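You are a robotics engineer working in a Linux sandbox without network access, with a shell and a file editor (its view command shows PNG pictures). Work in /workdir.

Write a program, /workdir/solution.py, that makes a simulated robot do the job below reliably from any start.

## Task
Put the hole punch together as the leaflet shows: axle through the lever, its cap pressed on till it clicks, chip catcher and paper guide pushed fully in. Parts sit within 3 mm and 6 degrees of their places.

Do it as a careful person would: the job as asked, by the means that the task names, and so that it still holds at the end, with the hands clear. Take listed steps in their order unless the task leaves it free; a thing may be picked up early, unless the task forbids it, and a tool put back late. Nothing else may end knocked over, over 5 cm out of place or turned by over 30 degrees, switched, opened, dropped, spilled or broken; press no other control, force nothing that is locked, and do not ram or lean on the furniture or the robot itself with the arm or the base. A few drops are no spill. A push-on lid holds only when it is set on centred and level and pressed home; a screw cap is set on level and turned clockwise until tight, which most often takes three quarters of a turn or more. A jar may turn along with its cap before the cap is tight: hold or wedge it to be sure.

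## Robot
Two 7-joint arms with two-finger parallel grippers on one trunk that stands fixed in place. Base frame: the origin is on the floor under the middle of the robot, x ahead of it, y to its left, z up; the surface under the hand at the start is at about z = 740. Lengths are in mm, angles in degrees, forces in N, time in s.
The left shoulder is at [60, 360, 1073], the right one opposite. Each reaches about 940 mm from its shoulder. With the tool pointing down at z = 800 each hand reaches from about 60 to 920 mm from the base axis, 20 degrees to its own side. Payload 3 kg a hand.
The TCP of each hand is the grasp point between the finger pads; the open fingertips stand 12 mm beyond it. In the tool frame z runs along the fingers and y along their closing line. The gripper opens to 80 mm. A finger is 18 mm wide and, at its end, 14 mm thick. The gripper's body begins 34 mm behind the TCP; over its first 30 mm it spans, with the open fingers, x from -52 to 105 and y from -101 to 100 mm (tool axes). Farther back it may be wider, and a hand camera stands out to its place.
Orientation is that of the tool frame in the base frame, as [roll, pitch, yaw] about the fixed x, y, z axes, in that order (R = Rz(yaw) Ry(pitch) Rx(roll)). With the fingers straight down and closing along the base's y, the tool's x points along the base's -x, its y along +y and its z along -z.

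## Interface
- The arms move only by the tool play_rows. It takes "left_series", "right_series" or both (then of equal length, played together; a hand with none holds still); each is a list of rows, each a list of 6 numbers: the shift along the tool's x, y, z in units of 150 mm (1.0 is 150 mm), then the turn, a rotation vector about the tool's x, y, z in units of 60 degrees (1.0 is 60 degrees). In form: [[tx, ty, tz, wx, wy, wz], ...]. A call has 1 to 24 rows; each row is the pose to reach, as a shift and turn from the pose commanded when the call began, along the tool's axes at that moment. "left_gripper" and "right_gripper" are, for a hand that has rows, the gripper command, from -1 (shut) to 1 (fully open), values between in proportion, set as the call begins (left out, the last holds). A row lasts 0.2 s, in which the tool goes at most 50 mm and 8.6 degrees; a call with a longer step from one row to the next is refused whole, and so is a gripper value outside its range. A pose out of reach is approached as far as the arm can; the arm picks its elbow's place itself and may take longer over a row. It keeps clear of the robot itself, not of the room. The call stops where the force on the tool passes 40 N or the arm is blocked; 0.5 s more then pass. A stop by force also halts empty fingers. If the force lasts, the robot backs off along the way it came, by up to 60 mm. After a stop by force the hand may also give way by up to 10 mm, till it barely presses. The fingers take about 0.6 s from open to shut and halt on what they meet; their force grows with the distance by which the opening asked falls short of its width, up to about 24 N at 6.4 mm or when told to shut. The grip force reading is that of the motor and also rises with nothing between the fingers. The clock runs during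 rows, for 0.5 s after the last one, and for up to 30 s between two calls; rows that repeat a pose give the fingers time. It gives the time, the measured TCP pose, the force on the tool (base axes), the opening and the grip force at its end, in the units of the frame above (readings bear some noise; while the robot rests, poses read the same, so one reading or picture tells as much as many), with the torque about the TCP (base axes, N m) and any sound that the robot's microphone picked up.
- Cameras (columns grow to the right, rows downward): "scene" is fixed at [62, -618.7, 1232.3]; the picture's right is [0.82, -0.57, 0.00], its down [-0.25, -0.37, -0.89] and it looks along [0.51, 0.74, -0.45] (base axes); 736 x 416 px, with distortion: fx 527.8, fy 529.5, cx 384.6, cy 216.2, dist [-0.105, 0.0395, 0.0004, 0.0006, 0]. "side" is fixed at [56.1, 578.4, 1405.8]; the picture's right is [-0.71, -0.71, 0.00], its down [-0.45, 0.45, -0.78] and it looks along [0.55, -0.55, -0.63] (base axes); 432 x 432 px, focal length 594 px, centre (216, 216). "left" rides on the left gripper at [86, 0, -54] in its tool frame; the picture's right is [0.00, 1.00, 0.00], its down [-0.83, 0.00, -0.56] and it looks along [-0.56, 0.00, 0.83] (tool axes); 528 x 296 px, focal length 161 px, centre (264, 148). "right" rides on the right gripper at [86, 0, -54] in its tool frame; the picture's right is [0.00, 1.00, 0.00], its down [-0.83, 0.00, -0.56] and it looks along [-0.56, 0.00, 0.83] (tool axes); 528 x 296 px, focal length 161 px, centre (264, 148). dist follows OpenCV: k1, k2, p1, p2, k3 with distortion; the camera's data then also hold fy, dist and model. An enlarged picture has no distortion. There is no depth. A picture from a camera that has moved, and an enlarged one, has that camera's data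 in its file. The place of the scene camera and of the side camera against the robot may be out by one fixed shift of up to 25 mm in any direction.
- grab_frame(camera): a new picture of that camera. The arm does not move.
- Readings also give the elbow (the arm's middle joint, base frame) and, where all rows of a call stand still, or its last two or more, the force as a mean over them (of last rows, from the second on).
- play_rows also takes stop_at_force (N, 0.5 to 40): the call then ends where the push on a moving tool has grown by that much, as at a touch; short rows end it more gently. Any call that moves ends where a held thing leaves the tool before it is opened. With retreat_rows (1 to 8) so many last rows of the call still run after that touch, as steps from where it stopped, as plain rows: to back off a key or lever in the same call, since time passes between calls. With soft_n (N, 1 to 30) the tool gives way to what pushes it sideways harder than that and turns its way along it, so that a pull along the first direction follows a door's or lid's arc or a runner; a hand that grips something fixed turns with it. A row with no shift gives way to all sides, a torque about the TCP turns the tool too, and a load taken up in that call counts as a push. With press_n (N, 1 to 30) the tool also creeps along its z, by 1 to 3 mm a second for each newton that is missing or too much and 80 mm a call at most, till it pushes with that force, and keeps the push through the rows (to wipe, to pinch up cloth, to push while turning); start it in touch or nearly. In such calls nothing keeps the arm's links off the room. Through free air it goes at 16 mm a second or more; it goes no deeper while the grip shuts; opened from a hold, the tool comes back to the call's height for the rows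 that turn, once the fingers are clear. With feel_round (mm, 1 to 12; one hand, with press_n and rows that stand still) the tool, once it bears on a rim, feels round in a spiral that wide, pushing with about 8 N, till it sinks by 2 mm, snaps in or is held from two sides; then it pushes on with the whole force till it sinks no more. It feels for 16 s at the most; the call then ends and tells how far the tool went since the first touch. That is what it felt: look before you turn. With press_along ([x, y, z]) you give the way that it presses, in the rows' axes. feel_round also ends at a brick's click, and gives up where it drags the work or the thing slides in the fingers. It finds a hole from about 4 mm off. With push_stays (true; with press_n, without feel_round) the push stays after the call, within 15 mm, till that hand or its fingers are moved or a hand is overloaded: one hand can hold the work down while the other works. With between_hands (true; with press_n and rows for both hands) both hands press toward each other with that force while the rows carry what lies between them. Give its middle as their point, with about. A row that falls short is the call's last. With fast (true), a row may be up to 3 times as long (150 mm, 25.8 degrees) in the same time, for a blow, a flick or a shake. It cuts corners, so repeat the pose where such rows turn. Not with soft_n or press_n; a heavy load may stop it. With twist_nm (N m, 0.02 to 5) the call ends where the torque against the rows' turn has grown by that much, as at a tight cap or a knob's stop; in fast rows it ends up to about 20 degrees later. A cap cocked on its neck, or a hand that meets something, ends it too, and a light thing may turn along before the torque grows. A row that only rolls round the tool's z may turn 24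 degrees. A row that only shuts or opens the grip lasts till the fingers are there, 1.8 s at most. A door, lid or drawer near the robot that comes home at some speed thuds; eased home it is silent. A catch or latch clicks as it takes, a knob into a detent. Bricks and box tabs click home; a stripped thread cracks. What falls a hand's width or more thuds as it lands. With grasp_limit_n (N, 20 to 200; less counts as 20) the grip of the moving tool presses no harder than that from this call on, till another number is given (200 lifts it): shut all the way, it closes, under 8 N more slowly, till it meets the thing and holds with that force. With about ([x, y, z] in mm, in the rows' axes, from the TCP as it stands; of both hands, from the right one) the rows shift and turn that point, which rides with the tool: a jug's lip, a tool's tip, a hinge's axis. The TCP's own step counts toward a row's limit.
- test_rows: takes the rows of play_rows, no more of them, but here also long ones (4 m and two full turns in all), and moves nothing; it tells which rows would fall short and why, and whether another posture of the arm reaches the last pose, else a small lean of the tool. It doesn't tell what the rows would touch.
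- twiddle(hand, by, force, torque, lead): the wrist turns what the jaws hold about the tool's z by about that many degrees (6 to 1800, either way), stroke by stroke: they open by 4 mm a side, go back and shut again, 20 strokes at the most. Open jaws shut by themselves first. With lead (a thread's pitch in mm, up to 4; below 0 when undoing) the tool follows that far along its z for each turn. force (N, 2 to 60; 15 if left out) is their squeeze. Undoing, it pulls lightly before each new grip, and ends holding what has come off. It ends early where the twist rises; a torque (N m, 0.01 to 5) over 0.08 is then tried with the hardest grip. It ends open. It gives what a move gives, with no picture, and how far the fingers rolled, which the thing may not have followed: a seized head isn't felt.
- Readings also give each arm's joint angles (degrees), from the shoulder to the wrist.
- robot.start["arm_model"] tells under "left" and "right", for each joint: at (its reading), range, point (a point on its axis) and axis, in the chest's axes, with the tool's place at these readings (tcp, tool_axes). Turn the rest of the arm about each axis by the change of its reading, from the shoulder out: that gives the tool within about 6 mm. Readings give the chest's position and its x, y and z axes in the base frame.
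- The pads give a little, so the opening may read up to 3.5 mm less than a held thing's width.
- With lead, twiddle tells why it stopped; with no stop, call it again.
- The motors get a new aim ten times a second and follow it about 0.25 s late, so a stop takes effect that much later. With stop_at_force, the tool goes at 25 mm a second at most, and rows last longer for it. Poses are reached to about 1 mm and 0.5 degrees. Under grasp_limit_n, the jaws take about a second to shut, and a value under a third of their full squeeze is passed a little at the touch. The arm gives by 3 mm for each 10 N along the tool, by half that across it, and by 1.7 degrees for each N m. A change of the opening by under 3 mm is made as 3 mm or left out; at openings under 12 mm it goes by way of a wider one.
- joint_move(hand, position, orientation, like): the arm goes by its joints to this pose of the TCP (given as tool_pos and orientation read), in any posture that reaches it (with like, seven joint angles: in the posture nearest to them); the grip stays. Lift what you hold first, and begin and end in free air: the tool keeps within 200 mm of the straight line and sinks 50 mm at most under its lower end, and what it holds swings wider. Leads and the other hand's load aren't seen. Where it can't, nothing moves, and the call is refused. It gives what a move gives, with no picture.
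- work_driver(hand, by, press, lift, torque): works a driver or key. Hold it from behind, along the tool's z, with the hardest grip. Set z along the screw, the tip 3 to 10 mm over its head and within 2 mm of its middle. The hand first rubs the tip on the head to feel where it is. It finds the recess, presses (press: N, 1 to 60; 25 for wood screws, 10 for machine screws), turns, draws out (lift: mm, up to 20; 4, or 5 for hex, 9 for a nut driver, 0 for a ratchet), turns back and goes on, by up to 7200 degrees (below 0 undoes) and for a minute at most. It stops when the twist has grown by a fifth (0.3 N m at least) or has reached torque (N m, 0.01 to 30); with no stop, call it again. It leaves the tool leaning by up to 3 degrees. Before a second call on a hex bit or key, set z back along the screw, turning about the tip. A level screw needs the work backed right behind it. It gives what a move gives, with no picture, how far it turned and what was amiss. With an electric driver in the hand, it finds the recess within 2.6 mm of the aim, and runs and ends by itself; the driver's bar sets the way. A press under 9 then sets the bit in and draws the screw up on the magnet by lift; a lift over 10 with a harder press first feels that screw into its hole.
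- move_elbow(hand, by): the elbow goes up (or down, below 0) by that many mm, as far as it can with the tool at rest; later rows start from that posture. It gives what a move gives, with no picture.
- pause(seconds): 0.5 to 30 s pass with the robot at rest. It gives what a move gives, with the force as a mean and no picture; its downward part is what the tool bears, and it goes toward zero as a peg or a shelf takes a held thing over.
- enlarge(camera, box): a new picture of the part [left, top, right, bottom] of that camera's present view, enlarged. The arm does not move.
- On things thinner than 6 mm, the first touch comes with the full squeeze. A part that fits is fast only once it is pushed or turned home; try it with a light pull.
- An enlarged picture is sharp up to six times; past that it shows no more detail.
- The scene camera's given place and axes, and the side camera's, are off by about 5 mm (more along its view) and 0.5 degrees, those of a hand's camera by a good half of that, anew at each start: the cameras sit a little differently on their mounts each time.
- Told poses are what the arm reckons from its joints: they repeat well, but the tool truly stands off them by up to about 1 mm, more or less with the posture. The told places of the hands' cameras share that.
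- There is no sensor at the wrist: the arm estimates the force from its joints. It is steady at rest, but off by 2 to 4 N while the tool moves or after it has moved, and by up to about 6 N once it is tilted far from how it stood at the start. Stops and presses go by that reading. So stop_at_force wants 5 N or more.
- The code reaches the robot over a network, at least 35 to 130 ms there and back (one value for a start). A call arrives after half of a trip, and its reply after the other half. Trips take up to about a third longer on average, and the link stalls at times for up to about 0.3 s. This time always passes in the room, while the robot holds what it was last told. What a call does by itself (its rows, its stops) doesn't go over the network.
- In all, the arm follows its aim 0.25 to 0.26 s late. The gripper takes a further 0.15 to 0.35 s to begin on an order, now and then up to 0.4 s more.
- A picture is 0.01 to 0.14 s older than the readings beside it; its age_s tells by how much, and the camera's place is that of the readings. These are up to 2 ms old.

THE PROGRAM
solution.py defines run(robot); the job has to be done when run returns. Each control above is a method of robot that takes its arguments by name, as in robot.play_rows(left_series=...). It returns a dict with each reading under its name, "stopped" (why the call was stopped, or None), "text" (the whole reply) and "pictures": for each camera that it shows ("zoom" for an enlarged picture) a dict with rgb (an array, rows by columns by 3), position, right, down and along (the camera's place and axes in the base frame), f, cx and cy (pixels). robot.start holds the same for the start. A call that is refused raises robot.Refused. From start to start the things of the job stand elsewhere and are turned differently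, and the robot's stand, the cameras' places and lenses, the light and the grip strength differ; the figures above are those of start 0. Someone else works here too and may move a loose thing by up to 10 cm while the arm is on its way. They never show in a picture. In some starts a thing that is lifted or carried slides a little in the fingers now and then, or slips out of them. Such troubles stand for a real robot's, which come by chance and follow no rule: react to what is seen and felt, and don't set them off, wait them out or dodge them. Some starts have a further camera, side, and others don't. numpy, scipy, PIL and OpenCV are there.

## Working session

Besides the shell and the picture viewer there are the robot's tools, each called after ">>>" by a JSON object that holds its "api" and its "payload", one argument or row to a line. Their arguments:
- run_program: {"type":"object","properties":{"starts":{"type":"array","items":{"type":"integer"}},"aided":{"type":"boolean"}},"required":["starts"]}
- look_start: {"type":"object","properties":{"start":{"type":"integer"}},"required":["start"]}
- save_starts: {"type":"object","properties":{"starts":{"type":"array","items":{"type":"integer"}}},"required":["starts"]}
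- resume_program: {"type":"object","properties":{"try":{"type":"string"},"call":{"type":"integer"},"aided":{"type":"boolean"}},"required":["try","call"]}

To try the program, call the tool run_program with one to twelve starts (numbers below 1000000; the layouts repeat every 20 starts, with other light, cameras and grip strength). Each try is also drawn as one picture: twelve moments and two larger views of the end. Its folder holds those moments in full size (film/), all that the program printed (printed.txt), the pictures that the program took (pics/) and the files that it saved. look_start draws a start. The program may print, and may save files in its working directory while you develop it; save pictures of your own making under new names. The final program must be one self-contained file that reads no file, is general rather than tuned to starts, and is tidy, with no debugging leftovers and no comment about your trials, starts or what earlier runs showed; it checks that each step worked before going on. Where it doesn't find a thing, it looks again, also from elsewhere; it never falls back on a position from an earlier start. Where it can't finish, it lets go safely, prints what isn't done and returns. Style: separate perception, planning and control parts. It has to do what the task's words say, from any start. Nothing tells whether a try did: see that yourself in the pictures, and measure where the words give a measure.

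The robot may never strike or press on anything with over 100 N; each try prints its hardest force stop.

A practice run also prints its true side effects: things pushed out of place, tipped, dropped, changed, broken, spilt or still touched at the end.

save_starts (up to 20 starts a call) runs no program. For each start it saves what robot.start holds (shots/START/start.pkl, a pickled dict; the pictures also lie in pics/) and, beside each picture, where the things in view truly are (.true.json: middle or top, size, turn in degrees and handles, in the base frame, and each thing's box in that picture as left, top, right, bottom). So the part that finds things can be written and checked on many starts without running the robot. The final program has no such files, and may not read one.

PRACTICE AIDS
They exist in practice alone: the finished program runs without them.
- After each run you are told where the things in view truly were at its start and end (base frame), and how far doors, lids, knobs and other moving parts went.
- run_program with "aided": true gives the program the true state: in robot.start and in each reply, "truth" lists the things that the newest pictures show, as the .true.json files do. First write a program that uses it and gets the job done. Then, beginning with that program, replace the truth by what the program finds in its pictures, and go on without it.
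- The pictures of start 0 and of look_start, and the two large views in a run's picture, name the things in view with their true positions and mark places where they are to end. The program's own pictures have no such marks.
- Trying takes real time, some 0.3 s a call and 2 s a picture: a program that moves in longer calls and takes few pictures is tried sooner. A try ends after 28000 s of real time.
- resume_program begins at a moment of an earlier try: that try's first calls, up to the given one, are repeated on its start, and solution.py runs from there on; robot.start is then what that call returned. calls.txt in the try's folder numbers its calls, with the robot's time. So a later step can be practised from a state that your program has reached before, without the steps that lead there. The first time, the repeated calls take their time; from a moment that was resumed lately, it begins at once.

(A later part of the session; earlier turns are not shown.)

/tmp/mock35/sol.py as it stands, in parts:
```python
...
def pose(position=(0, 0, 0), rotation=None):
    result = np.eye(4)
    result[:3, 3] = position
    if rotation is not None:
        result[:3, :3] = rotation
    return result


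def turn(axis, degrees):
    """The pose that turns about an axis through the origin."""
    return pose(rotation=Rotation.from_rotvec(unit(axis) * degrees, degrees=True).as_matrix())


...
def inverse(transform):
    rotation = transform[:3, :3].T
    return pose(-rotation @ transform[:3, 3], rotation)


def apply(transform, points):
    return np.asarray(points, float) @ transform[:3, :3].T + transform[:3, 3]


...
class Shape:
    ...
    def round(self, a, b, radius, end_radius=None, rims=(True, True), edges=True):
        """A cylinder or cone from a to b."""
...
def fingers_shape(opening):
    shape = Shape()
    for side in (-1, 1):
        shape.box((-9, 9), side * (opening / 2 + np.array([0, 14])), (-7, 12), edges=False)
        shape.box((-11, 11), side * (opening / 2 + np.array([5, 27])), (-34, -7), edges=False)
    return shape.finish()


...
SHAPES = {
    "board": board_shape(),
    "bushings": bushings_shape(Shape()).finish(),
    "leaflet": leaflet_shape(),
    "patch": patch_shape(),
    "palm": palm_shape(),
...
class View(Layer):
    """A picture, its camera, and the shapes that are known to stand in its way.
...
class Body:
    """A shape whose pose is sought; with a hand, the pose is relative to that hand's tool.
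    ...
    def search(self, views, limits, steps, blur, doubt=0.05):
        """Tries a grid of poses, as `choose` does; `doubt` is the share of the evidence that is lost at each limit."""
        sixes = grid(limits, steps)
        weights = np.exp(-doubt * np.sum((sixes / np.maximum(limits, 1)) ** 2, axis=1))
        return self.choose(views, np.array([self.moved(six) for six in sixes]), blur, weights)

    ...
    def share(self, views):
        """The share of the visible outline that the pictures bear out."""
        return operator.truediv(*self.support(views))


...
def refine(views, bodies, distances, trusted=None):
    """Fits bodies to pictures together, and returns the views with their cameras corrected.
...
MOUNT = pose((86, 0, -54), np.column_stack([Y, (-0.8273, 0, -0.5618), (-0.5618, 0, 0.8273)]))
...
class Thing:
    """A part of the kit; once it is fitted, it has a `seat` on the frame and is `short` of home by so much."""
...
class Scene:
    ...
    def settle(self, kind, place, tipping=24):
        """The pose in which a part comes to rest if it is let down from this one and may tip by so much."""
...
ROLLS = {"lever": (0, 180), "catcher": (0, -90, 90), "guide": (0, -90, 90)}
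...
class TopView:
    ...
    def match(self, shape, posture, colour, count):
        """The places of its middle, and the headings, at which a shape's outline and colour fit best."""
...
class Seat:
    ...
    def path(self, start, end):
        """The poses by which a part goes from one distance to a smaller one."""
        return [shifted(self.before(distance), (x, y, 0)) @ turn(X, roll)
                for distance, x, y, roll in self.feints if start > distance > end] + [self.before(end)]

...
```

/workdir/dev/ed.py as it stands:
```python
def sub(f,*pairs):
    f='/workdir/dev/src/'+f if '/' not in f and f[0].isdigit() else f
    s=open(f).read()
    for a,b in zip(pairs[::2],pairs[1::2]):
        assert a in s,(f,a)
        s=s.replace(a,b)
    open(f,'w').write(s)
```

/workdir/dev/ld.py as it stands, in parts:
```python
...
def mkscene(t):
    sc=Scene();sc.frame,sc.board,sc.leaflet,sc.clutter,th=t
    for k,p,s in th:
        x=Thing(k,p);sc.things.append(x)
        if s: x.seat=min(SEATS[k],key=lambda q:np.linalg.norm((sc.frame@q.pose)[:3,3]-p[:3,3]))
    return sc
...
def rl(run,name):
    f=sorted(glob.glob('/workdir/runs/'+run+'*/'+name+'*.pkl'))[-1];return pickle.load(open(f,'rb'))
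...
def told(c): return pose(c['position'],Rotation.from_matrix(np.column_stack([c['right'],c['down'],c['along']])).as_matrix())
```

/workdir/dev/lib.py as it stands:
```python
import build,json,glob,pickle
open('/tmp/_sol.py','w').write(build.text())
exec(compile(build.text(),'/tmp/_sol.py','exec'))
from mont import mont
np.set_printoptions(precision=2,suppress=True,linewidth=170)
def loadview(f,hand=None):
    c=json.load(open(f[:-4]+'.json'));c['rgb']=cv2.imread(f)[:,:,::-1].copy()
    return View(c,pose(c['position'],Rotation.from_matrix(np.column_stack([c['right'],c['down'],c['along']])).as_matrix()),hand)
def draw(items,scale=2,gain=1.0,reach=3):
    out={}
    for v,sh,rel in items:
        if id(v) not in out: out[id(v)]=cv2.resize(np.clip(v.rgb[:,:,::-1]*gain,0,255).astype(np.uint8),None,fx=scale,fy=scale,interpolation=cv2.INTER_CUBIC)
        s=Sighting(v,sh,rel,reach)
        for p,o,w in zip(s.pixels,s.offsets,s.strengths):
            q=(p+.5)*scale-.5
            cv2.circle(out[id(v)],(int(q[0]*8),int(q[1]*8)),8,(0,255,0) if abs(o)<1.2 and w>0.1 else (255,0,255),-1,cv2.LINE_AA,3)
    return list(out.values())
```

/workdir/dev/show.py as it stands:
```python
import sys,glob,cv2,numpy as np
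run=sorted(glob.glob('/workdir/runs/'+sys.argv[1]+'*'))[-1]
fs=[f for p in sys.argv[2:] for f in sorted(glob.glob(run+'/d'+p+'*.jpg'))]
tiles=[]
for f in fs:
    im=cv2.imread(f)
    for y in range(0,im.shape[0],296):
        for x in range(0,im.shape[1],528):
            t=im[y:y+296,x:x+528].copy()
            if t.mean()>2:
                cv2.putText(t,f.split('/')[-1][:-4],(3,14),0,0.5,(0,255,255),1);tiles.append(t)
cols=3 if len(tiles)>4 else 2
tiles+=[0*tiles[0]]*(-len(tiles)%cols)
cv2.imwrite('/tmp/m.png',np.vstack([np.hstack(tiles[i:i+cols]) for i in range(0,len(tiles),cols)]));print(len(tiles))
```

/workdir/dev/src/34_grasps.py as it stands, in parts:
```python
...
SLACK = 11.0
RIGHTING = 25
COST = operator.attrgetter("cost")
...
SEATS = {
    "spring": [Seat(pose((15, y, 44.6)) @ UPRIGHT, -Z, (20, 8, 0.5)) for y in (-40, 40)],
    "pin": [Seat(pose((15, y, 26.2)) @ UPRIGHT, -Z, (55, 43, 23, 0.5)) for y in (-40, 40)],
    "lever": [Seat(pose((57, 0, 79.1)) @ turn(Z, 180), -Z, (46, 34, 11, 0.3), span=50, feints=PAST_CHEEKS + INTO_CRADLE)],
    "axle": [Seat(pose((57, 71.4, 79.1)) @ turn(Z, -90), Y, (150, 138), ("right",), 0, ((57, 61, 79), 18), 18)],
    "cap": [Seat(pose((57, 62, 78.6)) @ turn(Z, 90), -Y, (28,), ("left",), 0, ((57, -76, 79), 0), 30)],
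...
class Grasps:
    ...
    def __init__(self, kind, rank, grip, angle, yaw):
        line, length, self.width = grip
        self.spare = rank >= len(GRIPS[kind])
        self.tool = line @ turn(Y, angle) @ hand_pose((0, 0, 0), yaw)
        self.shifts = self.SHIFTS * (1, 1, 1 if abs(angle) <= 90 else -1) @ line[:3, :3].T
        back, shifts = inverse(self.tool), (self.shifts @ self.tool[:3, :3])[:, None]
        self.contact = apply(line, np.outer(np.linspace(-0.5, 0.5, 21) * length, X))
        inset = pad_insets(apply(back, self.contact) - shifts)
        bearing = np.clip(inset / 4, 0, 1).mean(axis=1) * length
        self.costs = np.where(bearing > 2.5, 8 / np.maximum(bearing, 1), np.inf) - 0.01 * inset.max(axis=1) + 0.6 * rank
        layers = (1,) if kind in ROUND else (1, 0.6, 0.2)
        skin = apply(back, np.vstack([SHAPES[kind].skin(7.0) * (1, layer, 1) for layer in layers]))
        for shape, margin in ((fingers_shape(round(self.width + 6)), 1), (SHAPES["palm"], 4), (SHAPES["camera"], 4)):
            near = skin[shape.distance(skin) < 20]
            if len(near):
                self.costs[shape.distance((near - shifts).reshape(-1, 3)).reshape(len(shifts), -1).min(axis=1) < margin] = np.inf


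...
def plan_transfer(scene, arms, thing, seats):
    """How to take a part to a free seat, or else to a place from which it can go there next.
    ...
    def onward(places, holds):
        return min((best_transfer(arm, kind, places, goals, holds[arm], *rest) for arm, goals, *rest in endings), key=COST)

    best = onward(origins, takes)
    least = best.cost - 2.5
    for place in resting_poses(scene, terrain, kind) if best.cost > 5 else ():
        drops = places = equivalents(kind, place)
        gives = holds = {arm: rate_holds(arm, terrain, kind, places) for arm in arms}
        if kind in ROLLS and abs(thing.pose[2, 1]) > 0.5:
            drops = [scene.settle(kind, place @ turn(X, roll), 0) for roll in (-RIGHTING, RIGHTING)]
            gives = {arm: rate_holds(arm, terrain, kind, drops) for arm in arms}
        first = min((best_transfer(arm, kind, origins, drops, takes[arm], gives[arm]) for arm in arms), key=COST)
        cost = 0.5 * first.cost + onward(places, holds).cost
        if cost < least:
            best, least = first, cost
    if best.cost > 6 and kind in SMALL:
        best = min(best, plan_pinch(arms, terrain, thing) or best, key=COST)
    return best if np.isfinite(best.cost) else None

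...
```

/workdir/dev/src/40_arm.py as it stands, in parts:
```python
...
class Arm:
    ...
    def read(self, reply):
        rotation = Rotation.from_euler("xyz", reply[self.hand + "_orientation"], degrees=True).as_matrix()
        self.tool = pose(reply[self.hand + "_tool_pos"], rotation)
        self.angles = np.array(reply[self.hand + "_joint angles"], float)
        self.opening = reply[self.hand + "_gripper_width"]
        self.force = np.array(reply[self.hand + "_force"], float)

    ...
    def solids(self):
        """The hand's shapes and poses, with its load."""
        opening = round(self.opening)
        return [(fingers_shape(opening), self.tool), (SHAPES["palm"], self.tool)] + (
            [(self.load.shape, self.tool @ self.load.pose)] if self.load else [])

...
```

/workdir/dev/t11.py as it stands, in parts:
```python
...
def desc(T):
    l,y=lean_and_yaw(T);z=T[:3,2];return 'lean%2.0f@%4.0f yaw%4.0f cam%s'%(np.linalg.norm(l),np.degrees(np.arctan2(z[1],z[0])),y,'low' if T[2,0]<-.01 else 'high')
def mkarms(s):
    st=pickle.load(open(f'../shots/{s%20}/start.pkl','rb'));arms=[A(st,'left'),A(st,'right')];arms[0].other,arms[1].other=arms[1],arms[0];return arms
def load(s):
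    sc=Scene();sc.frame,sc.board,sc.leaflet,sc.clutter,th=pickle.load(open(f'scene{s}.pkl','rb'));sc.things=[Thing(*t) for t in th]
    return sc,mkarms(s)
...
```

View /tmp/m.png

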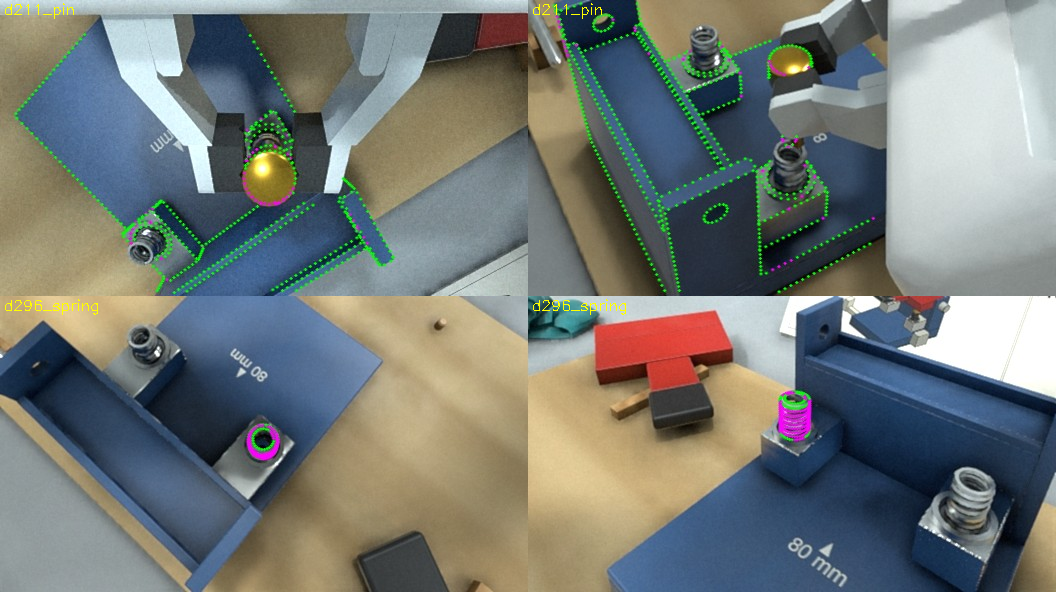

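```bash
cd /workdir/dev; cp -r src src_bak12; for r in ../runs/0[23][0-9]_start*/; do [ -f $r/trace.txt ] || continue; awk -v r=$(basename $r) '/\] plan /{p=$3; t=$0; sub(/.*\] plan /,"",t)} /held thing left/ && /SETBACK/ {print r, $1, p, last} /  call .*stopped: stopped/{last=$0; sub(/.*stopped: stopped in/,"",last); gsub(/  +/," ",last); last=substr(last,1,45)}' $r/trace.txt; done; ls -d ../runs/0[23][0-9]_start*/ | wc -l
```

```text
024_start123 [494|1196] catcher  row 8 ( [] [ 755.7 -279.2 807.2] F [-0.6 -2.
026_start151 [350|1156] lever  row 6 ( ['heard: thud'] [672.1 155.2 876. ] 
026_start151 [398|1275] lever  row 5 ( ['heard: thud'] [673. 160.6 877.5] F
032_start166 [625|2196] pin  row 9 ( [] [611. 10.1 845.1] F [-1.6 -0.7 -3
032_start166 [1058|3616] guide  row 5 ( [] [600.1 408.7 809.7] F [-2. 0. -0.
032_start174 [175|515] pin  row 6 ( [] [563.2 106.8 845.5] F [-1.5 -1.4 
035_start183 [154|490] pin  row 10 [] [ 512.7 -152. 776.5] F [-0.6 0.9 1
035_start195 [345|950] pin  row 4 ( [] [642.9 234.5 873.6] F [ 1.8 -0.9 
035_start195 [732|1908] guide  row 22 [] [497.4 313.6 871.7] F [-0.2 -1.7 1
58
```

```bash
cd /workdir/dev; cat rs.py mk.py build.py; cat t15.py; cat src/00_geometry.py | sed -n 1,107p
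```

```text
# python3 rs.py RUN CHECKPOINT [code] -> debug solution that resumes from a checkpoint; prints the call to resume at
import sys,pickle,build,glob,base64,zlib
run=glob.glob('/workdir/runs/'+sys.argv[1])[0]
f=glob.glob(run+'/c'+sys.argv[2]+'*.pkl')[0];c=pickle.load(open(f,'rb'));n=int(sys.argv[2])
calls=[l.split() for l in open(run+'/calls.txt')]
c['call']=max(int(l[0]) for l in calls if l[0].isdigit() and int(l[0])<=n and l[3] in('play_rows','joint_move'));c['quick']=True
open('/tmp/setup.py','w').write('import base64,zlib\n_CHECK=pickle.loads(zlib.decompress(base64.b64decode(%r)))\n'%base64.b64encode(zlib.compress(pickle.dumps(c)))+'\n'.join(sys.argv[3:])+'\n')
open('../solution.py','w').write(build.text(['dbg.py','/tmp/setup.py']));print('resume',run.split('/')[-1],'at',c['call'])
# python3 mk.py 'START:code' ...  -> builds the debug solution with per-start setup code
import sys,pickle,build
L=['def _setup(robot):','    global STEPS, SETBACKS','    p = np.array(robot.start["left_tool_pos"])']
for a in sys.argv[1:]:
    s,code=a.split(':',1)
    p=pickle.load(open(f'../shots/{s}/start.pkl','rb'))['left_tool_pos']
    L.append(f'    if np.abs(p - {list(p)}).max() < 1.5: {code}')
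open('/tmp/setup.py','w').write('\n'.join(L)+'\n')
open('../solution.py','w').write(build.text(['dbg.py','/tmp/setup.py']))
import sys,glob,os
D=os.path.dirname(os.path.abspath(__file__))
def text(extra=(),skip=()):
    t=''.join(open(f).read() for f in sorted(glob.glob(D+'/src/*.py')) if not any(k in f for k in skip))
    return t+''.join('\n'+open(f).read() for f in extra)
if __name__=='__main__':
    open(D+'/../solution.py','w').write(text(sys.argv[1:]))
from t11 import *
scn,kind,p=rl(sys.argv[1],sys.argv[2]);sc=mkscene(scn)
th=min(sc.loose(kind),key=lambda t:np.abs(t.pose-p).sum());legs(sc,mkarms(int(sys.argv[1].split('start')[1])),th)
"""Assembles a two-hole punch with two arms.

The file has five parts: geometry, shapes, perception, planning and control, followed by the job's steps.
Lengths are in mm and angles in degrees; a pose is a 4 x 4 matrix.
"""
import contextlib
import copy
import dataclasses
import functools
import itertools
import operator

import cv2
import numpy as np
from scipy.spatial.transform import Rotation

# ======================================================================================================================
# Geometry
# ======================================================================================================================

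X, Y, Z = np.eye(3)


def unit(v):
    v = np.asarray(v, float)
    return v / np.maximum(np.linalg.norm(v, axis=-1, keepdims=True), 1e-12)


def pose(position=(0, 0, 0), rotation=None):
    result = np.eye(4)
    result[:3, 3] = position
    if rotation is not None:
        result[:3, :3] = rotation
    return result


def turn(axis, degrees):
    """The pose that turns about an axis through the origin."""
    return pose(rotation=Rotation.from_rotvec(unit(axis) * degrees, degrees=True).as_matrix())


def nudge(six):
    """The pose given by a shift and a rotation vector."""
    return pose(six[:3], Rotation.from_rotvec(np.array(six[3:], float), degrees=True).as_matrix())


def rotation_vector(rotation):
    return Rotation.from_matrix(rotation).as_rotvec(degrees=True)


def as_six(transform):
    return np.r_[transform[:3, 3], rotation_vector(transform[:3, :3])]


def inverse(transform):
    rotation = transform[:3, :3].T
    return pose(-rotation @ transform[:3, 3], rotation)


def apply(transform, points):
    return np.asarray(points, float) @ transform[:3, :3].T + transform[:3, 3]


def shifted(transform, shift):
    """The pose moved along the base's axes."""
    return pose(shift) @ transform


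def gap(a, b):
    """Distance and angle between two poses."""
    six = as_six(inverse(a) @ b)
    return np.linalg.norm(six[:3]), np.linalg.norm(six[3:])


def angle_between(a, b):
    return np.degrees(np.arccos(np.clip(unit(a) @ unit(b), -1, 1)))


def across(axis):
    """Two unit vectors that make a right-handed frame with the axis."""
    first = unit(np.cross(Z if abs(unit(axis)[2]) < 0.9 else Y, axis))
    return first, np.cross(unit(axis), first)


def along(position, axis):
    """A pose whose z is the given axis."""
    return pose(position, np.column_stack([*across(axis), unit(axis)]))


def hand_pose(position, yaw=0.0, tilt=0.0):
    """A tool pose: straight down, tilted away from the camera's side, then turned about the vertical."""
    return pose(position) @ turn(Z, yaw) @ turn(Y, 180 - tilt)


def lean_and_yaw(tool):
    """Splits a tool's rotation into a lean from straight down (a rotation vector) and a turn about the vertical."""
    lean = unit(np.cross(-Z, tool[:3, 2])) * angle_between(-Z, tool[:3, 2])
    forward = -nudge(np.r_[0, 0, 0, -lean])[:3, :3] @ tool[:3, 0]
    return lean, np.degrees(np.arctan2(forward[1], forward[0]))


def between(start, end, step=40.0, degrees=7.5):
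    """Poses along the straight way from start (left out) to end."""
    six = as_six(inverse(start) @ end)
    count = max(1, int(np.ceil(max(np.linalg.norm(six[:3]) / step, np.linalg.norm(six[3:]) / degrees))))
    return [start @ nudge(six * i / count) for i in range(1, count + 1)]
```

```bash
cd /workdir/dev; cat t11.py; export OMP_NUM_THREADS=1 OPENBLAS_NUM_THREADS=1; ls ../runs/035_start195/p7*; ls ../shots | tr '\n' ' '
```

```text
from ld import *
import time,sys
class A:
    def __init__(s,st,h):
        s.hand=h;s.side=1 if h=='left' else -1;s.kinematics=Kinematics(st,h);s.load=None;s.opening=30;s.shunned=[]
        s.tool=hand_pose((430,s.side*440,1100),-s.side*25,-15);s.parked=s.angles=s.kinematics.postures(s.tool[None])[0][0]
def desc(T):
    l,y=lean_and_yaw(T);z=T[:3,2];return 'lean%2.0f@%4.0f yaw%4.0f cam%s'%(np.linalg.norm(l),np.degrees(np.arctan2(z[1],z[0])),y,'low' if T[2,0]<-.01 else 'high')
def mkarms(s):
    st=pickle.load(open(f'../shots/{s%20}/start.pkl','rb'));arms=[A(st,'left'),A(st,'right')];arms[0].other,arms[1].other=arms[1],arms[0];return arms
def load(s):
    sc=Scene();sc.frame,sc.board,sc.leaflet,sc.clutter,th=pickle.load(open(f'scene{s}.pkl','rb'));sc.things=[Thing(*t) for t in th]
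    return sc,mkarms(s)
def legs(sc,arms,th):
    kind=th.kind;seats=[q for q in SEATS[kind] if not any(q is t.seat for t in sc.fitted(kind))]
    th.pose=sc.snap(kind,th.pose)
    for leg in range(3):
        t0=time.time();p=plan_transfer(sc,arms,th,seats)
        if p is None: print(kind,'NO PLAN',th.middle-sc.frame[:3,3],th.pose[:3,0]);break
        if p.goal is None:
            print('   pinch w %.1f'%p.width,p.grasp[:3,3],p.grasp[:3,1],'roll %.0f'%np.degrees(np.arcsin((p.origin@p.grasp)[2,1])));sc.things.remove(th);p.arm.load=Body(th.shape,inverse(p.grasp),None,p.arm.hand);p.arm.opening=p.width;p.goal=plan_rest(sc,p.arm,kind)@inverse(p.grasp);p.arm.load=None;sc.things.append(th)
        print('%-7s %-5s %.1f'%(kind,p.arm.hand,p.cost),np.round(th.middle-sc.frame[:3,3]),'ax%.1f'%th.pose[2,0],'|',desc(p.origin@p.grasp),'|',desc(p.goal@p.grasp),'| g',p.grasp[:3,3],'short %d'%p.short if p.seat else 'STAGE %s'%np.round(p.goal[:3,3]),'%.0fs'%(time.time()-t0))
        th.pose=p.goal
        if p.seat: break
    th.seat=(p.seat if p and p.seat else seats[0]);sc.move_frame(sc.frame)
if __name__=='__main__':
  for s in map(int,sys.argv[1:]):
    sc,arms=load(s);print('==',s,sc.frame[:3,3])
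    for kind in 'spring spring pin pin lever axle cap catcher guide'.split():
        if sc.loose(kind): legs(sc,arms,sc.loose(kind)[0])
../runs/035_start195/p721_plan.pkl
../runs/035_start195/p762_plan.pkl
0 1 10 11 12 13 14 15 16 17 18 19 2 3 4 5 6 7 8 9 
```

```bash
cd /workdir/dev; export OMP_NUM_THREADS=1 OPENBLAS_NUM_THREADS=1; python3 - <<'E'
from ed import sub
sub('34_grasps.py','''        for shape, margin in ((fingers_shape(round(self.width + 6)), 1), (SHAPES["palm"], 4), (SHAPES["camera"], 4)):
''','''        fingers = (fingers_shape(round(self.width + SLACK)), 4) if self.spare else (fingers_shape(round(self.width + 6)), 1)
        for shape, margin in (fingers, (SHAPES["palm"], 4), (SHAPES["camera"], 4)):
''')
E
cat > t60.py <<'E'
from t11 import *
scn,kind,p=rl('035_start195','p762');arms=mkarms(195)
for kind in sys.argv[1:]:
  for roll in ((180,) if kind=='lever' else (90,-90)):
    for spot,yaw in (((480,320),22),((520,-60),100),((500,100),-170),((640,330),-90),((620,-100),-40)):
        sc=mkscene(scn);sc.things=[t for t in sc.things if t.seat is not None and t.kind!=kind and (kind!='lever' or t.kind in('pin','spring'))]
        th=Thing(kind,sc.settle(kind,pose((*spot,760))@turn(Z,yaw)@turn(X,roll)@pose(-SHAPES[kind].middle)));sc.things.append(th)
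        t0=time.time();q=plan_transfer(sc,arms,th,SEATS[kind])
        if q is None: print(kind,roll,spot,'NONE');continue
        print(kind,roll,spot,q.arm.hand,'%.1f'%q.cost,desc(q.origin@q.grasp),'|',desc(q.goal@q.grasp),'g',q.grasp[:3,3],'w',q.width,'up %.2f'%q.goal[2,2],'%.0fs'%(time.time()-t0))
E
python3 t60.py guide catcher lever
```

```text
guide 90 (480, 320) left 3.5 lean16@  97 yaw 113 camlow | lean50@-135 yaw  45 camhigh g [137.4   6.   27. ] w 12.8 up 0.91 6s
guide 90 (520, -60) right 2.5 lean 2@ 100 yaw-170 camhigh | lean65@ -90 yaw  90 camhigh g [137.4   6.   27. ] w 12.8 up 0.91 5s
guide 90 (500, 100) right 3.8 lean19@ -42 yaw -82 camlow | lean50@-135 yaw  45 camhigh g [137.4  10.   28. ] w 12.8 up 0.91 5s
guide 90 (640, 330) right 3.4 lean45@  -2 yaw-179 camhigh | lean20@-135 yaw-135 camlow g [137.4   4.   31. ] w 12.8 up 0.91 6s
guide 90 (620, -100) right 2.5 lean 2@ -40 yaw  50 camhigh | lean65@ -90 yaw  90 camhigh g [137.4   6.   27. ] w 12.8 up 0.91 5s
guide -90 (480, 320) left 3.2 lean 4@  22 yaw -68 camhigh | lean65@  90 yaw -90 camhigh g [137.4  -6.   27. ] w 12.8 up 0.91 5s
guide -90 (520, -60) left 2.5 lean 2@ 100 yaw  10 camhigh | lean65@  90 yaw -90 camhigh g [137.4  -6.   27. ] w 12.8 up 0.91 5s
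guide -90 (500, 100) left 4.2 lean20@  10 yaw 100 camhigh | lean65@  90 yaw -90 camhigh g [137.4 -10.   25. ] w 12.8 up 0.91 5s
guide -90 (640, 330) NONE
guide -90 (620, -100) left 2.4 lean15@-123 yaw-130 camlow | lean50@  90 yaw -90 camhigh g [137.4  -6.   27. ] w 12.8 up 0.91 5s
catcher 90 (480, 320) left 3.3 lean 2@  22 yaw 112 camhigh | lean65@  90 yaw -90 camhigh g [123.1   6.   27. ] w 15.8 up 0.91 7s
catcher 90 (520, -60) right 2.6 lean15@-170 yaw-170 camlow | lean50@ -45 yaw 135 camhigh g [123.1   0.   27. ] w 15.8 up 0.91 6s
catcher 90 (500, 100) right 3.3 lean20@ -38 yaw -82 camlow | lean50@ -45 yaw 135 camhigh g [123.1   6.   28. ] w 15.8 up 0.91 6s
catcher 90 (640, 330) left 4.5 lean16@  21 yaw  -1 camlow | lean50@  90 yaw -90 camhigh g [123.1   6.   28. ] w 15.8 up 0.91 6s
catcher 90 (620, -100) left 2.4 lean15@  50 yaw  50 camlow | lean50@  90 yaw -90 camhigh g [123.1   0.   27. ] w 15.8 up 0.91 6s
catcher -90 (480, 320) left 3.0 lean 2@  22 yaw -68 camhigh | lean65@  90 yaw -90 camhigh g [123.1  -8.   26. ] w 15.8 up 0.91 6s
catcher -90 (520, -60) left 2.4 lean 0@ -51 yaw  10 camhigh | lean65@  90 yaw -90 camhigh g [123.1  -8.   26. ] w 15.8 up 0.91 6s
catcher -90 (500, 100) NONE
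catcher -90 (640, 330) NONE
catcher -90 (620, -100) left 2.3 lean15@-130 yaw-130 camlow | lean50@  90 yaw -90 camhigh g [123.1   0.   27. ] w 15.8 up 0.91 6s
lever 180 (480, 320) NONE
lever 180 (520, -60) NONE
lever 180 (500, 100) NONE
lever 180 (640, 330) NONE
lever 180 (620, -100) NONE
```

```bash
cd /workdir/dev; export OMP_NUM_THREADS=1 OPENBLAS_NUM_THREADS=1; python3 - <<'E'
from ed import sub
sub('34_grasps.py','''        if kind in ROLLS and abs(thing.pose[2, 1]) > 0.5:
            drops = [scene.settle(kind, place @ turn(X, roll), 0) for roll in (-RIGHTING, RIGHTING)]
''','''        if kind in RIGHTING and (abs(thing.pose[2, 1]) > 0.5 or thing.pose[2, 2] < 0):
            drops = [scene.settle(kind, place @ turn(X, side * RIGHTING[kind]), 0) for side in (-1, 1)]
''','RIGHTING = 25','RIGHTING = {"lever": 60, "catcher": 25, "guide": 25}')
E
python3 t60.py lever
```

```text
lever 180 (480, 320) NONE
lever 180 (520, -60) left 4.8 lean60@  13 yaw-173 camhigh | lean61@ 141 yaw 129 camlow g [ 19.6 -44.   -1. ] w 65 up 0.49 6s
lever 180 (500, 100) left 6.0 lean60@ 100 yaw -80 camhigh | lean61@ 141 yaw 129 camlow g [ 19.6 -46.   -4. ] w 65 up 0.49 5s
lever 180 (640, 330) NONE
lever 180 (620, -100) NONE
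```

```bash
cd /workdir/dev; export OMP_NUM_THREADS=1 OPENBLAS_NUM_THREADS=1; cat > t61.py <<'E'
from ld import *
import os,re
for run in sorted(glob.glob('/workdir/runs/035_start*')):
    fs=sorted(glob.glob(run+'/pics/*_*.png'),key=lambda f:int(os.path.basename(f).split('_')[0]))
    fs=[f for f in fs if not os.path.basename(f).startswith('000')]
    calls=[l.split() for l in open(run+'/calls.txt') if l.strip() and l[0].isdigit()]
    m=dict(zip([int(c[0]) for c in calls if c[-1] in('enlarge','grab_frame')],fs))
    mounts=pickle.load(open(sorted(glob.glob(run+'/c*.pkl'))[0],'rb'))['mounts']
    T=open(run+'/trace.txt').read().split('\n')
    for i,l in enumerate(T):
        g=re.match(r'\[(\d+)\|\d+\] plan (lever|catcher|guide) (left|right)',l)
        if not g: continue
        n=int(g[1]);k=min(c for c in m if c>n);c=json.load(open(m[k][:-4]+'.json'));c['rgb']=cv2.imread(m[k])[:,:,::-1].copy()
        scn,kind,p=pickle.load(open(run+'/p%03d_plan.pkl'%n,'rb'));sc=mkscene(scn)
        cam=told(c)@inverse(MOUNT)@mounts[g[3]=='right'];tool=told(c)@inverse(MOUNT)
        w={'lever':46,'catcher':42,'guide':33}[kind]
        v=View(c,cam,{},1,sc.solids()+[(fingers_shape(w),tool),(SHAPES['palm'],tool)]);out=[]
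        for sz in (0.05,1.0):
            b=Body(SHAPES[kind],p,(1.5,1.5,sz,0.2,0.2,2));b.search([v],(5,5,0,0,0,0),np.ones(6),1,0.2)
            vs=refine([v],[b],(1.5,1,0.7),1);out.append((b.pose,b.share(vs)))
        mid=SHAPES[kind].middle
        dl=next((re.search(r'dload \[([^\]]*)\]',x)[1] for x in T[i:i+40] if 'dload' in x),'0 0 0')
        print(run[-3:],n,kind,'fix',np.round(apply(out[0][0],mid)-apply(p,mid),1),'%.2f'%out[0][1],'free',np.round(apply(out[1][0],mid)-apply(p,mid),1),'%.2f'%out[1][1],'diff in tool',np.round((apply(out[1][0],mid)-apply(out[0][0],mid))@tool[:3,:3],1),'dload',np.round(np.array(dl.split()[:3],float),1))
E
python3 t61.py
```

```text
183 454 lever fix [3.  2.5 0. ] 0.38 free [2.5 1.6 1. ] 0.44 diff in tool [ 0.8 -0.2 -1.2] dload [ 2.1  0.1 -2.3]
183 664 catcher fix [0.9 0.9 0. ] 0.37 free [1.5 0.6 0.9] 0.37 diff in tool [ 0.7 -0.  -0.9] dload [1.5 0.  0.6]
183 751 guide fix [1.  1.7 0. ] 0.46 free [0.9 1.6 0.4] 0.42 diff in tool [ 0.1 -0.  -0.4] dload [ 1.3 -0.  -1.7]
183 773 guide fix [-5.1 -4.8  0. ] 0.00 free [-5.  -4.8  0.1] 0.00 diff in tool [ 0.1 -0.  -0.1] dload [ 1.3 -0.  -1.7]
183 809 guide fix [-1.4  1.2  0. ] 0.50 free [-1.   0.8  0.3] 0.50 diff in tool [ 0.4 -0.  -0.4] dload [ 1.3 -0.  -1.7]
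186 323 lever fix [ 0.4  0.  -0. ] 0.50 free [ 0.4 -0.  -0.3] 0.53 diff in tool [-0.   0.   0.3] dload [-0.5  0.   0.2]
186 510 catcher fix [-0.8 -0.2  0. ] 0.33 free [-0.8 -0.6  0.8] 0.33 diff in tool [ 0.4 -0.  -0.8] dload [1.8 0.  0.6]
186 590 guide fix [-1.4  0.4  0. ] 0.35 free [-1.   0.6  0.8] 0.32 diff in tool [ 0.5  0.  -0.8] dload [-1.3 -0.1 -0.3]
192 264 lever fix [-2.4 -0.5 -0. ] 0.45 free [-2.4 -0.5 -0.2] 0.46 diff in tool [-0.   0.   0.2] dload [-0.2  0.1  0.6]
192 463 catcher fix [-0.5 -0.7  0. ] 0.35 free [-0.5 -0.6  0.8] 0.37 diff in tool [ 0.5  0.  -0.7] dload [ 0.3  0.  -0.1]
192 545 guide fix [ 0.8 -1.3  0. ] 0.41 free [ 0.6 -1.   0.7] 0.39 diff in tool [ 0.3 -0.  -0.7] dload [-4.8  0.3  1. ]
193 424 lever fix [ 1.2 -0.3  0. ] 0.50 free [ 1.1 -0.4  0.5] 0.52 diff in tool [ 0.1  0.1 -0.6] dload [-0.2 -0.  -0.4]
193 618 catcher fix [1.2 0.2 0. ] 0.29 free [ 0.5 -0.   1.3] 0.30 diff in tool [ 0.6 -0.  -1.3] dload [ 0.1  0.  -0.6]
193 704 guide fix [1.  0.7 0. ] 0.44 free [0.8 0.6 0.6] 0.46 diff in tool [ 0.4 -0.  -0.5] dload [-0.2  0.  -0.1]
194 276 lever fix [-0.1 -1.2 -0. ] 0.50 free [-0.1 -1.2 -0.2] 0.51 diff in tool [-0.  -0.   0.2] dload [-0.4 -0.  -0.6]
194 465 catcher fix [0.7 1.4 0. ] 0.42 free [0.6 1.3 0.7] 0.43 diff in tool [ 0.5  0.  -0.6] dload [ 0.1 -0.  -0.4]
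194 553 guide fix [ 0.7  0.3 -0. ] 0.38 free [ 0.7  0.  -0.5] 0.38 diff in tool [-0.4  0.   0.4] dload [ 0.7 -0.  -1.2]
194 574 guide fix [-0.3  0.1 -0. ] 0.46 free [-0.2  0.1 -0. ] 0.46 diff in tool [ 0.1  0.  -0. ] dload [ 0.7 -0.  -1.2]
195 443 lever fix [0.3 0.1 0. ] 0.41 free [0.4 0.2 0.4] 0.42 diff in tool [ 0.  -0.  -0.4] dload [-0.7 -0.2 -1.2]
195 635 catcher fix [ 1.4 -0.6  0. ] 0.47 free [ 1.4 -0.6  0.2] 0.47 diff in tool [ 0.1  0.  -0.1] dload [-2.5  0.   1.3]
195 721 guide fix [-0.5 -1.5  0. ] 0.41 free [-0.5 -1.5  0.1] 0.41 diff in tool [ 0.1 -0.  -0.1] dload [0. 0. 0.]
195 762 guide fix [ 1.  -2.7 -0. ] 0.35 free [ 1.1 -2.9 -0.2] 0.35 diff in tool [-0.1 -0.   0.3] dload [0. 0. 0.]
195 1003 guide fix [ 1.1 -2.3 -0. ] 0.32 free [ 1.2 -2.4 -0.2] 0.31 diff in tool [-0.  -0.   0.2] dload [0. 0. 0.]
196 251 lever fix [ 2.1  0.7 -0. ] 0.52 free [ 2.1  0.8 -0.4] 0.54 diff in tool [-0.2 -0.   0.4] dload [-1.2  0.  -0.5]
196 436 catcher fix [ 1.  -0.3  0. ] 0.29 free [ 0.3 -0.1  1.2] 0.31 diff in tool [ 0.7  0.2 -1.2] dload [ 1.2 -0.  -0.4]
196 520 guide fix [1.1 0.3 0. ] 0.39 free [ 1.2 -0.2  0.7] 0.37 diff in tool [-0.1  0.  -0.9] dload [ 0.5  0.  -0.9]
197 292 lever fix [-0.3 -0.5 -0. ] 0.49 free [-0.3 -0.5 -0.1] 0.49 diff in tool [ 0.  -0.   0.1] dload [-0.  -0.   0.3]
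197 484 catcher fix [ 1.7 -0.8  0. ] 0.22 free [ 1.3 -0.9  0.9] 0.23 diff in tool [ 0.4  0.  -0.9] dload [ 0.8 -0.1  0.1]
197 569 guide fix [ 0.2 -2.3  0. ] 0.36 free [-0.4 -1.9  1. ] 0.37 diff in tool [ 0.6 -0.  -1.1] dload [-1.3  0.1  0.3]
198 331 lever fix [1.1 0.7 0. ] 0.48 free [1.1 0.7 0. ] 0.48 diff in tool [ 0. -0. -0.] dload [-0.1  0.1 -0.3]
198 520 catcher fix [-1.6 -0.6  0. ] 0.38 free [-1.7 -0.6  0.9] 0.39 diff in tool [ 0.5  0.  -0.7] dload [-0.3 -0.   0.3]
198 603 guide fix [0.5 0.8 0. ] 0.31 free [-0.8  0.6  1.1] 0.44 diff in tool [ 1.3 -0.  -1. ] dload [0. 0. 0.]
198 626 guide fix [-5.5 -4.6  0. ] 0.00 free [-5.3 -4.6  0.4] 0.00 diff in tool [ 0.1  0.  -0.4] dload [-4.2 -0.4  0.9]
198 661 guide fix [-2.1  1.2  0. ] 0.54 free [-2.   1.2  0.1] 0.53 diff in tool [ 0.1  0.  -0.1] dload [-4.2 -0.4  0.9]
199 255 lever fix [-1.  -0.7 -0. ] 0.48 free [-1.  -0.7 -0.2] 0.48 diff in tool [-0.   0.   0.2] dload [ 0.2 -0.   0.3]
199 446 catcher fix [-0.1 -0.8  0. ] 0.32 free [-0.5 -0.6  0.6] 0.36 diff in tool [ 0.4  0.  -0.6] dload [ 2.1  0.1 -0.3]
199 531 guide fix [-3.2  1.5  0. ] 0.44 free [-3.   1.5  0.2] 0.45 diff in tool [ 0.1  0.  -0.3] dload [ 1.2 -0.  -2.2]
```

```bash
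cd /workdir/dev; W=190 ./tf 035_start183 745 815 | grep -v "MISS"; W=190 ./tf 035_start198 598 740 | grep -v "MISS"; python3 show.py 035_start198 626 63[0-5] 68[0-9] 69[0-9]
```

```text
[745|1969] straighten right q[30 -29 -34 136 -21 83 -18] d[-35 -14 14] gap 624
[751|1984] inspect guide True [552.56 250.96 752.84] axis [0.37 0.93 0.] share 0.37
[751|1987] plan guide left 0.9 [577 312 756] lean1@-20 yaw68 -> [506 -141 757] lean0@-45 yaw-45 g[137.4 0. 17.] STAGING
[760|2073] shut left 21.4 37.2
[764|2119] call left {'stop_at_force': 6} stopped: None [] [506.5 -141.4 757.5] F [-0.5 1.1 -1.1] Fo [-1.5 0.2 0.9] w 21.4
[773|2139] inspect guide True [459.27 -93.25 753.6] axis [0.71 -0.71 0.] share 0.35
[773|2139] plan guide left 0.7 [507 -141 758] lean15@132 yaw135 -> [688 93 770] lean15@-89 yaw-89 g[139.4 0. 18.] short 0
[778|2151] SETBACK the guide is no longer there
[798|2179] survey [731.6 -16.1 747.94 0. 0. 0.49] guide[449 -35 754] 0.44
[803|2196] examine catcher short 0.6 share 0.39 [0.62 0. -0. 0. 0. 0.]
[809|2216] inspect guide True [450.56 -36.08 753.33] axis [0.71 -0.71 -0.] share 0.38
[809|2216] plan guide left 0.7 [498 -84 758] lean15@133 yaw135 -> [688 93 770] lean15@-89 yaw-89 g[139.4 0. 18.] short 0
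[603|1670] inspect guide True [504.47 271.21 762.06] axis [0.99 0.16 -0.] share 0.31
[603|1674] plan guide right 1.2 [515 273 762] lean0@-148 yaw9 -> [422 85 754] lean0@0 yaw0 g[83. 0. 13.] STAGING
[612|1695] shut right 12.2 35.0
[616|1704] call right {'stop_at_force': 6} stopped: None [] [422.3 85.3 754.3] F [-0.8 -0.8 0.5] Fo [-4.5 1.3 -1.2] w 12.2
[619|1711] straighten right q[30 -28 -34 136 -21 83 -18] d[-36 -14 13] gap 628
[626|1731] inspect guide True [410.11 84.55 753.67] axis [1. 0.01 0.] share 0.42
[626|1732] plan guide left 0.7 [476 85 757] lean15@-177 yaw-180 -> [629 92 770] lean15@-90 yaw-90 g[137.4 0. 17.] short 0
[630|1740] SETBACK the guide is no longer there
[650|1768] survey [673.33 -15.79 748.15 0. 0. 0.45] guide[412 144 754] 0.56
[655|1784] examine catcher short 0.2 share 0.38 [0.19 0. 0. 0. 0. 0.]
[661|1802] inspect guide True [412.51 144.61 754.04] axis [1. -0.08 -0.] share 0.40
[661|1802] plan guide left 0.7 [480 139 758] lean15@177 yaw175 -> [628 96 771] lean15@-90 yaw-90 g[139.4 0. 18.] short 0
[670|1819] shut left 21.4 35.6
[679|1842] call right {} stopped: None ['right hand out of reach, approached as far as the arm can: row 8 (row 8: the arm would meet the other arm; short by 10.0 mm and 4.0 degrees)'] [551. 
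[681|1848] straighten right q[-154 27 150 136 -19 82 -20] d[149 -12 12] gap 522
[685|1863] measure dframe [-0.55 -2.94 1.19 -0.04 -0.11 0.07] dload [-4.21 -0.37 0.93 -0.96 0.21 0.32] part [-44.17 76.52 2.83 0.01 1. 0.01] 0.28
[694|1875] measure dframe [0.15 0.17 0.13 0.01 0. 0.02] dload [3.6 -0.04 -1.98 0.74 2.33 -0.51] part [-42.64 71.42 -0.72 -0.01 1. 0.04] 0.36
[694|1875] NOT IN
[705|1910] measure dframe [0.14 -0.24 1.12 -0.03 -0.02 0.1] dload [0.52 0.45 -1.58 -0.01 -1.73 0.29] part [-44.55 79.55 9.22 0.01 1. -0.03] 0.32
[714|1925] measure dframe [0.18 0.12 0.17 0.01 -0. -0.15] dload [-0. -0. -0. -0. -0. 0.] part [-43.18 66.02 3.68 -0. 1. 0.] 0.29
[722|1942] touch right [628 -94 768] lean40@91 yaw-90 [-1.3 -0.2 -0.4] q[-6 45 28 111 50 27 57] d[11 -10 5] gap 187
[726|1954] call left {'stop_at_force': 12} stopped: None [] [627.8 166. 769.6] F [-2.4 3. -3.] Fo [-1.6 -1.2 -0.6] w 21.4
[726|1954] fed True [-43.54 44.52 4.3]
[727|1961] call left {'stop_at_force': 17} stopped: None [] [627.9 98.2 770.2] F [-2.3 1.9 -0.7] Fo [-1.6 -1.2 -0.6] w 21.4
[728|1976] call left {'stop_at_force': 27} stopped: stopped in row 22 [] [628.6 91.7 770.3] F [-2.3 4.2 0.] Fo [-1.7 -3.2 0.3] w 21.4
[738|2001] examine guide short -0.2 share 0.48 [-0.24 0. 0. 0. 0. 0.]
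12
```

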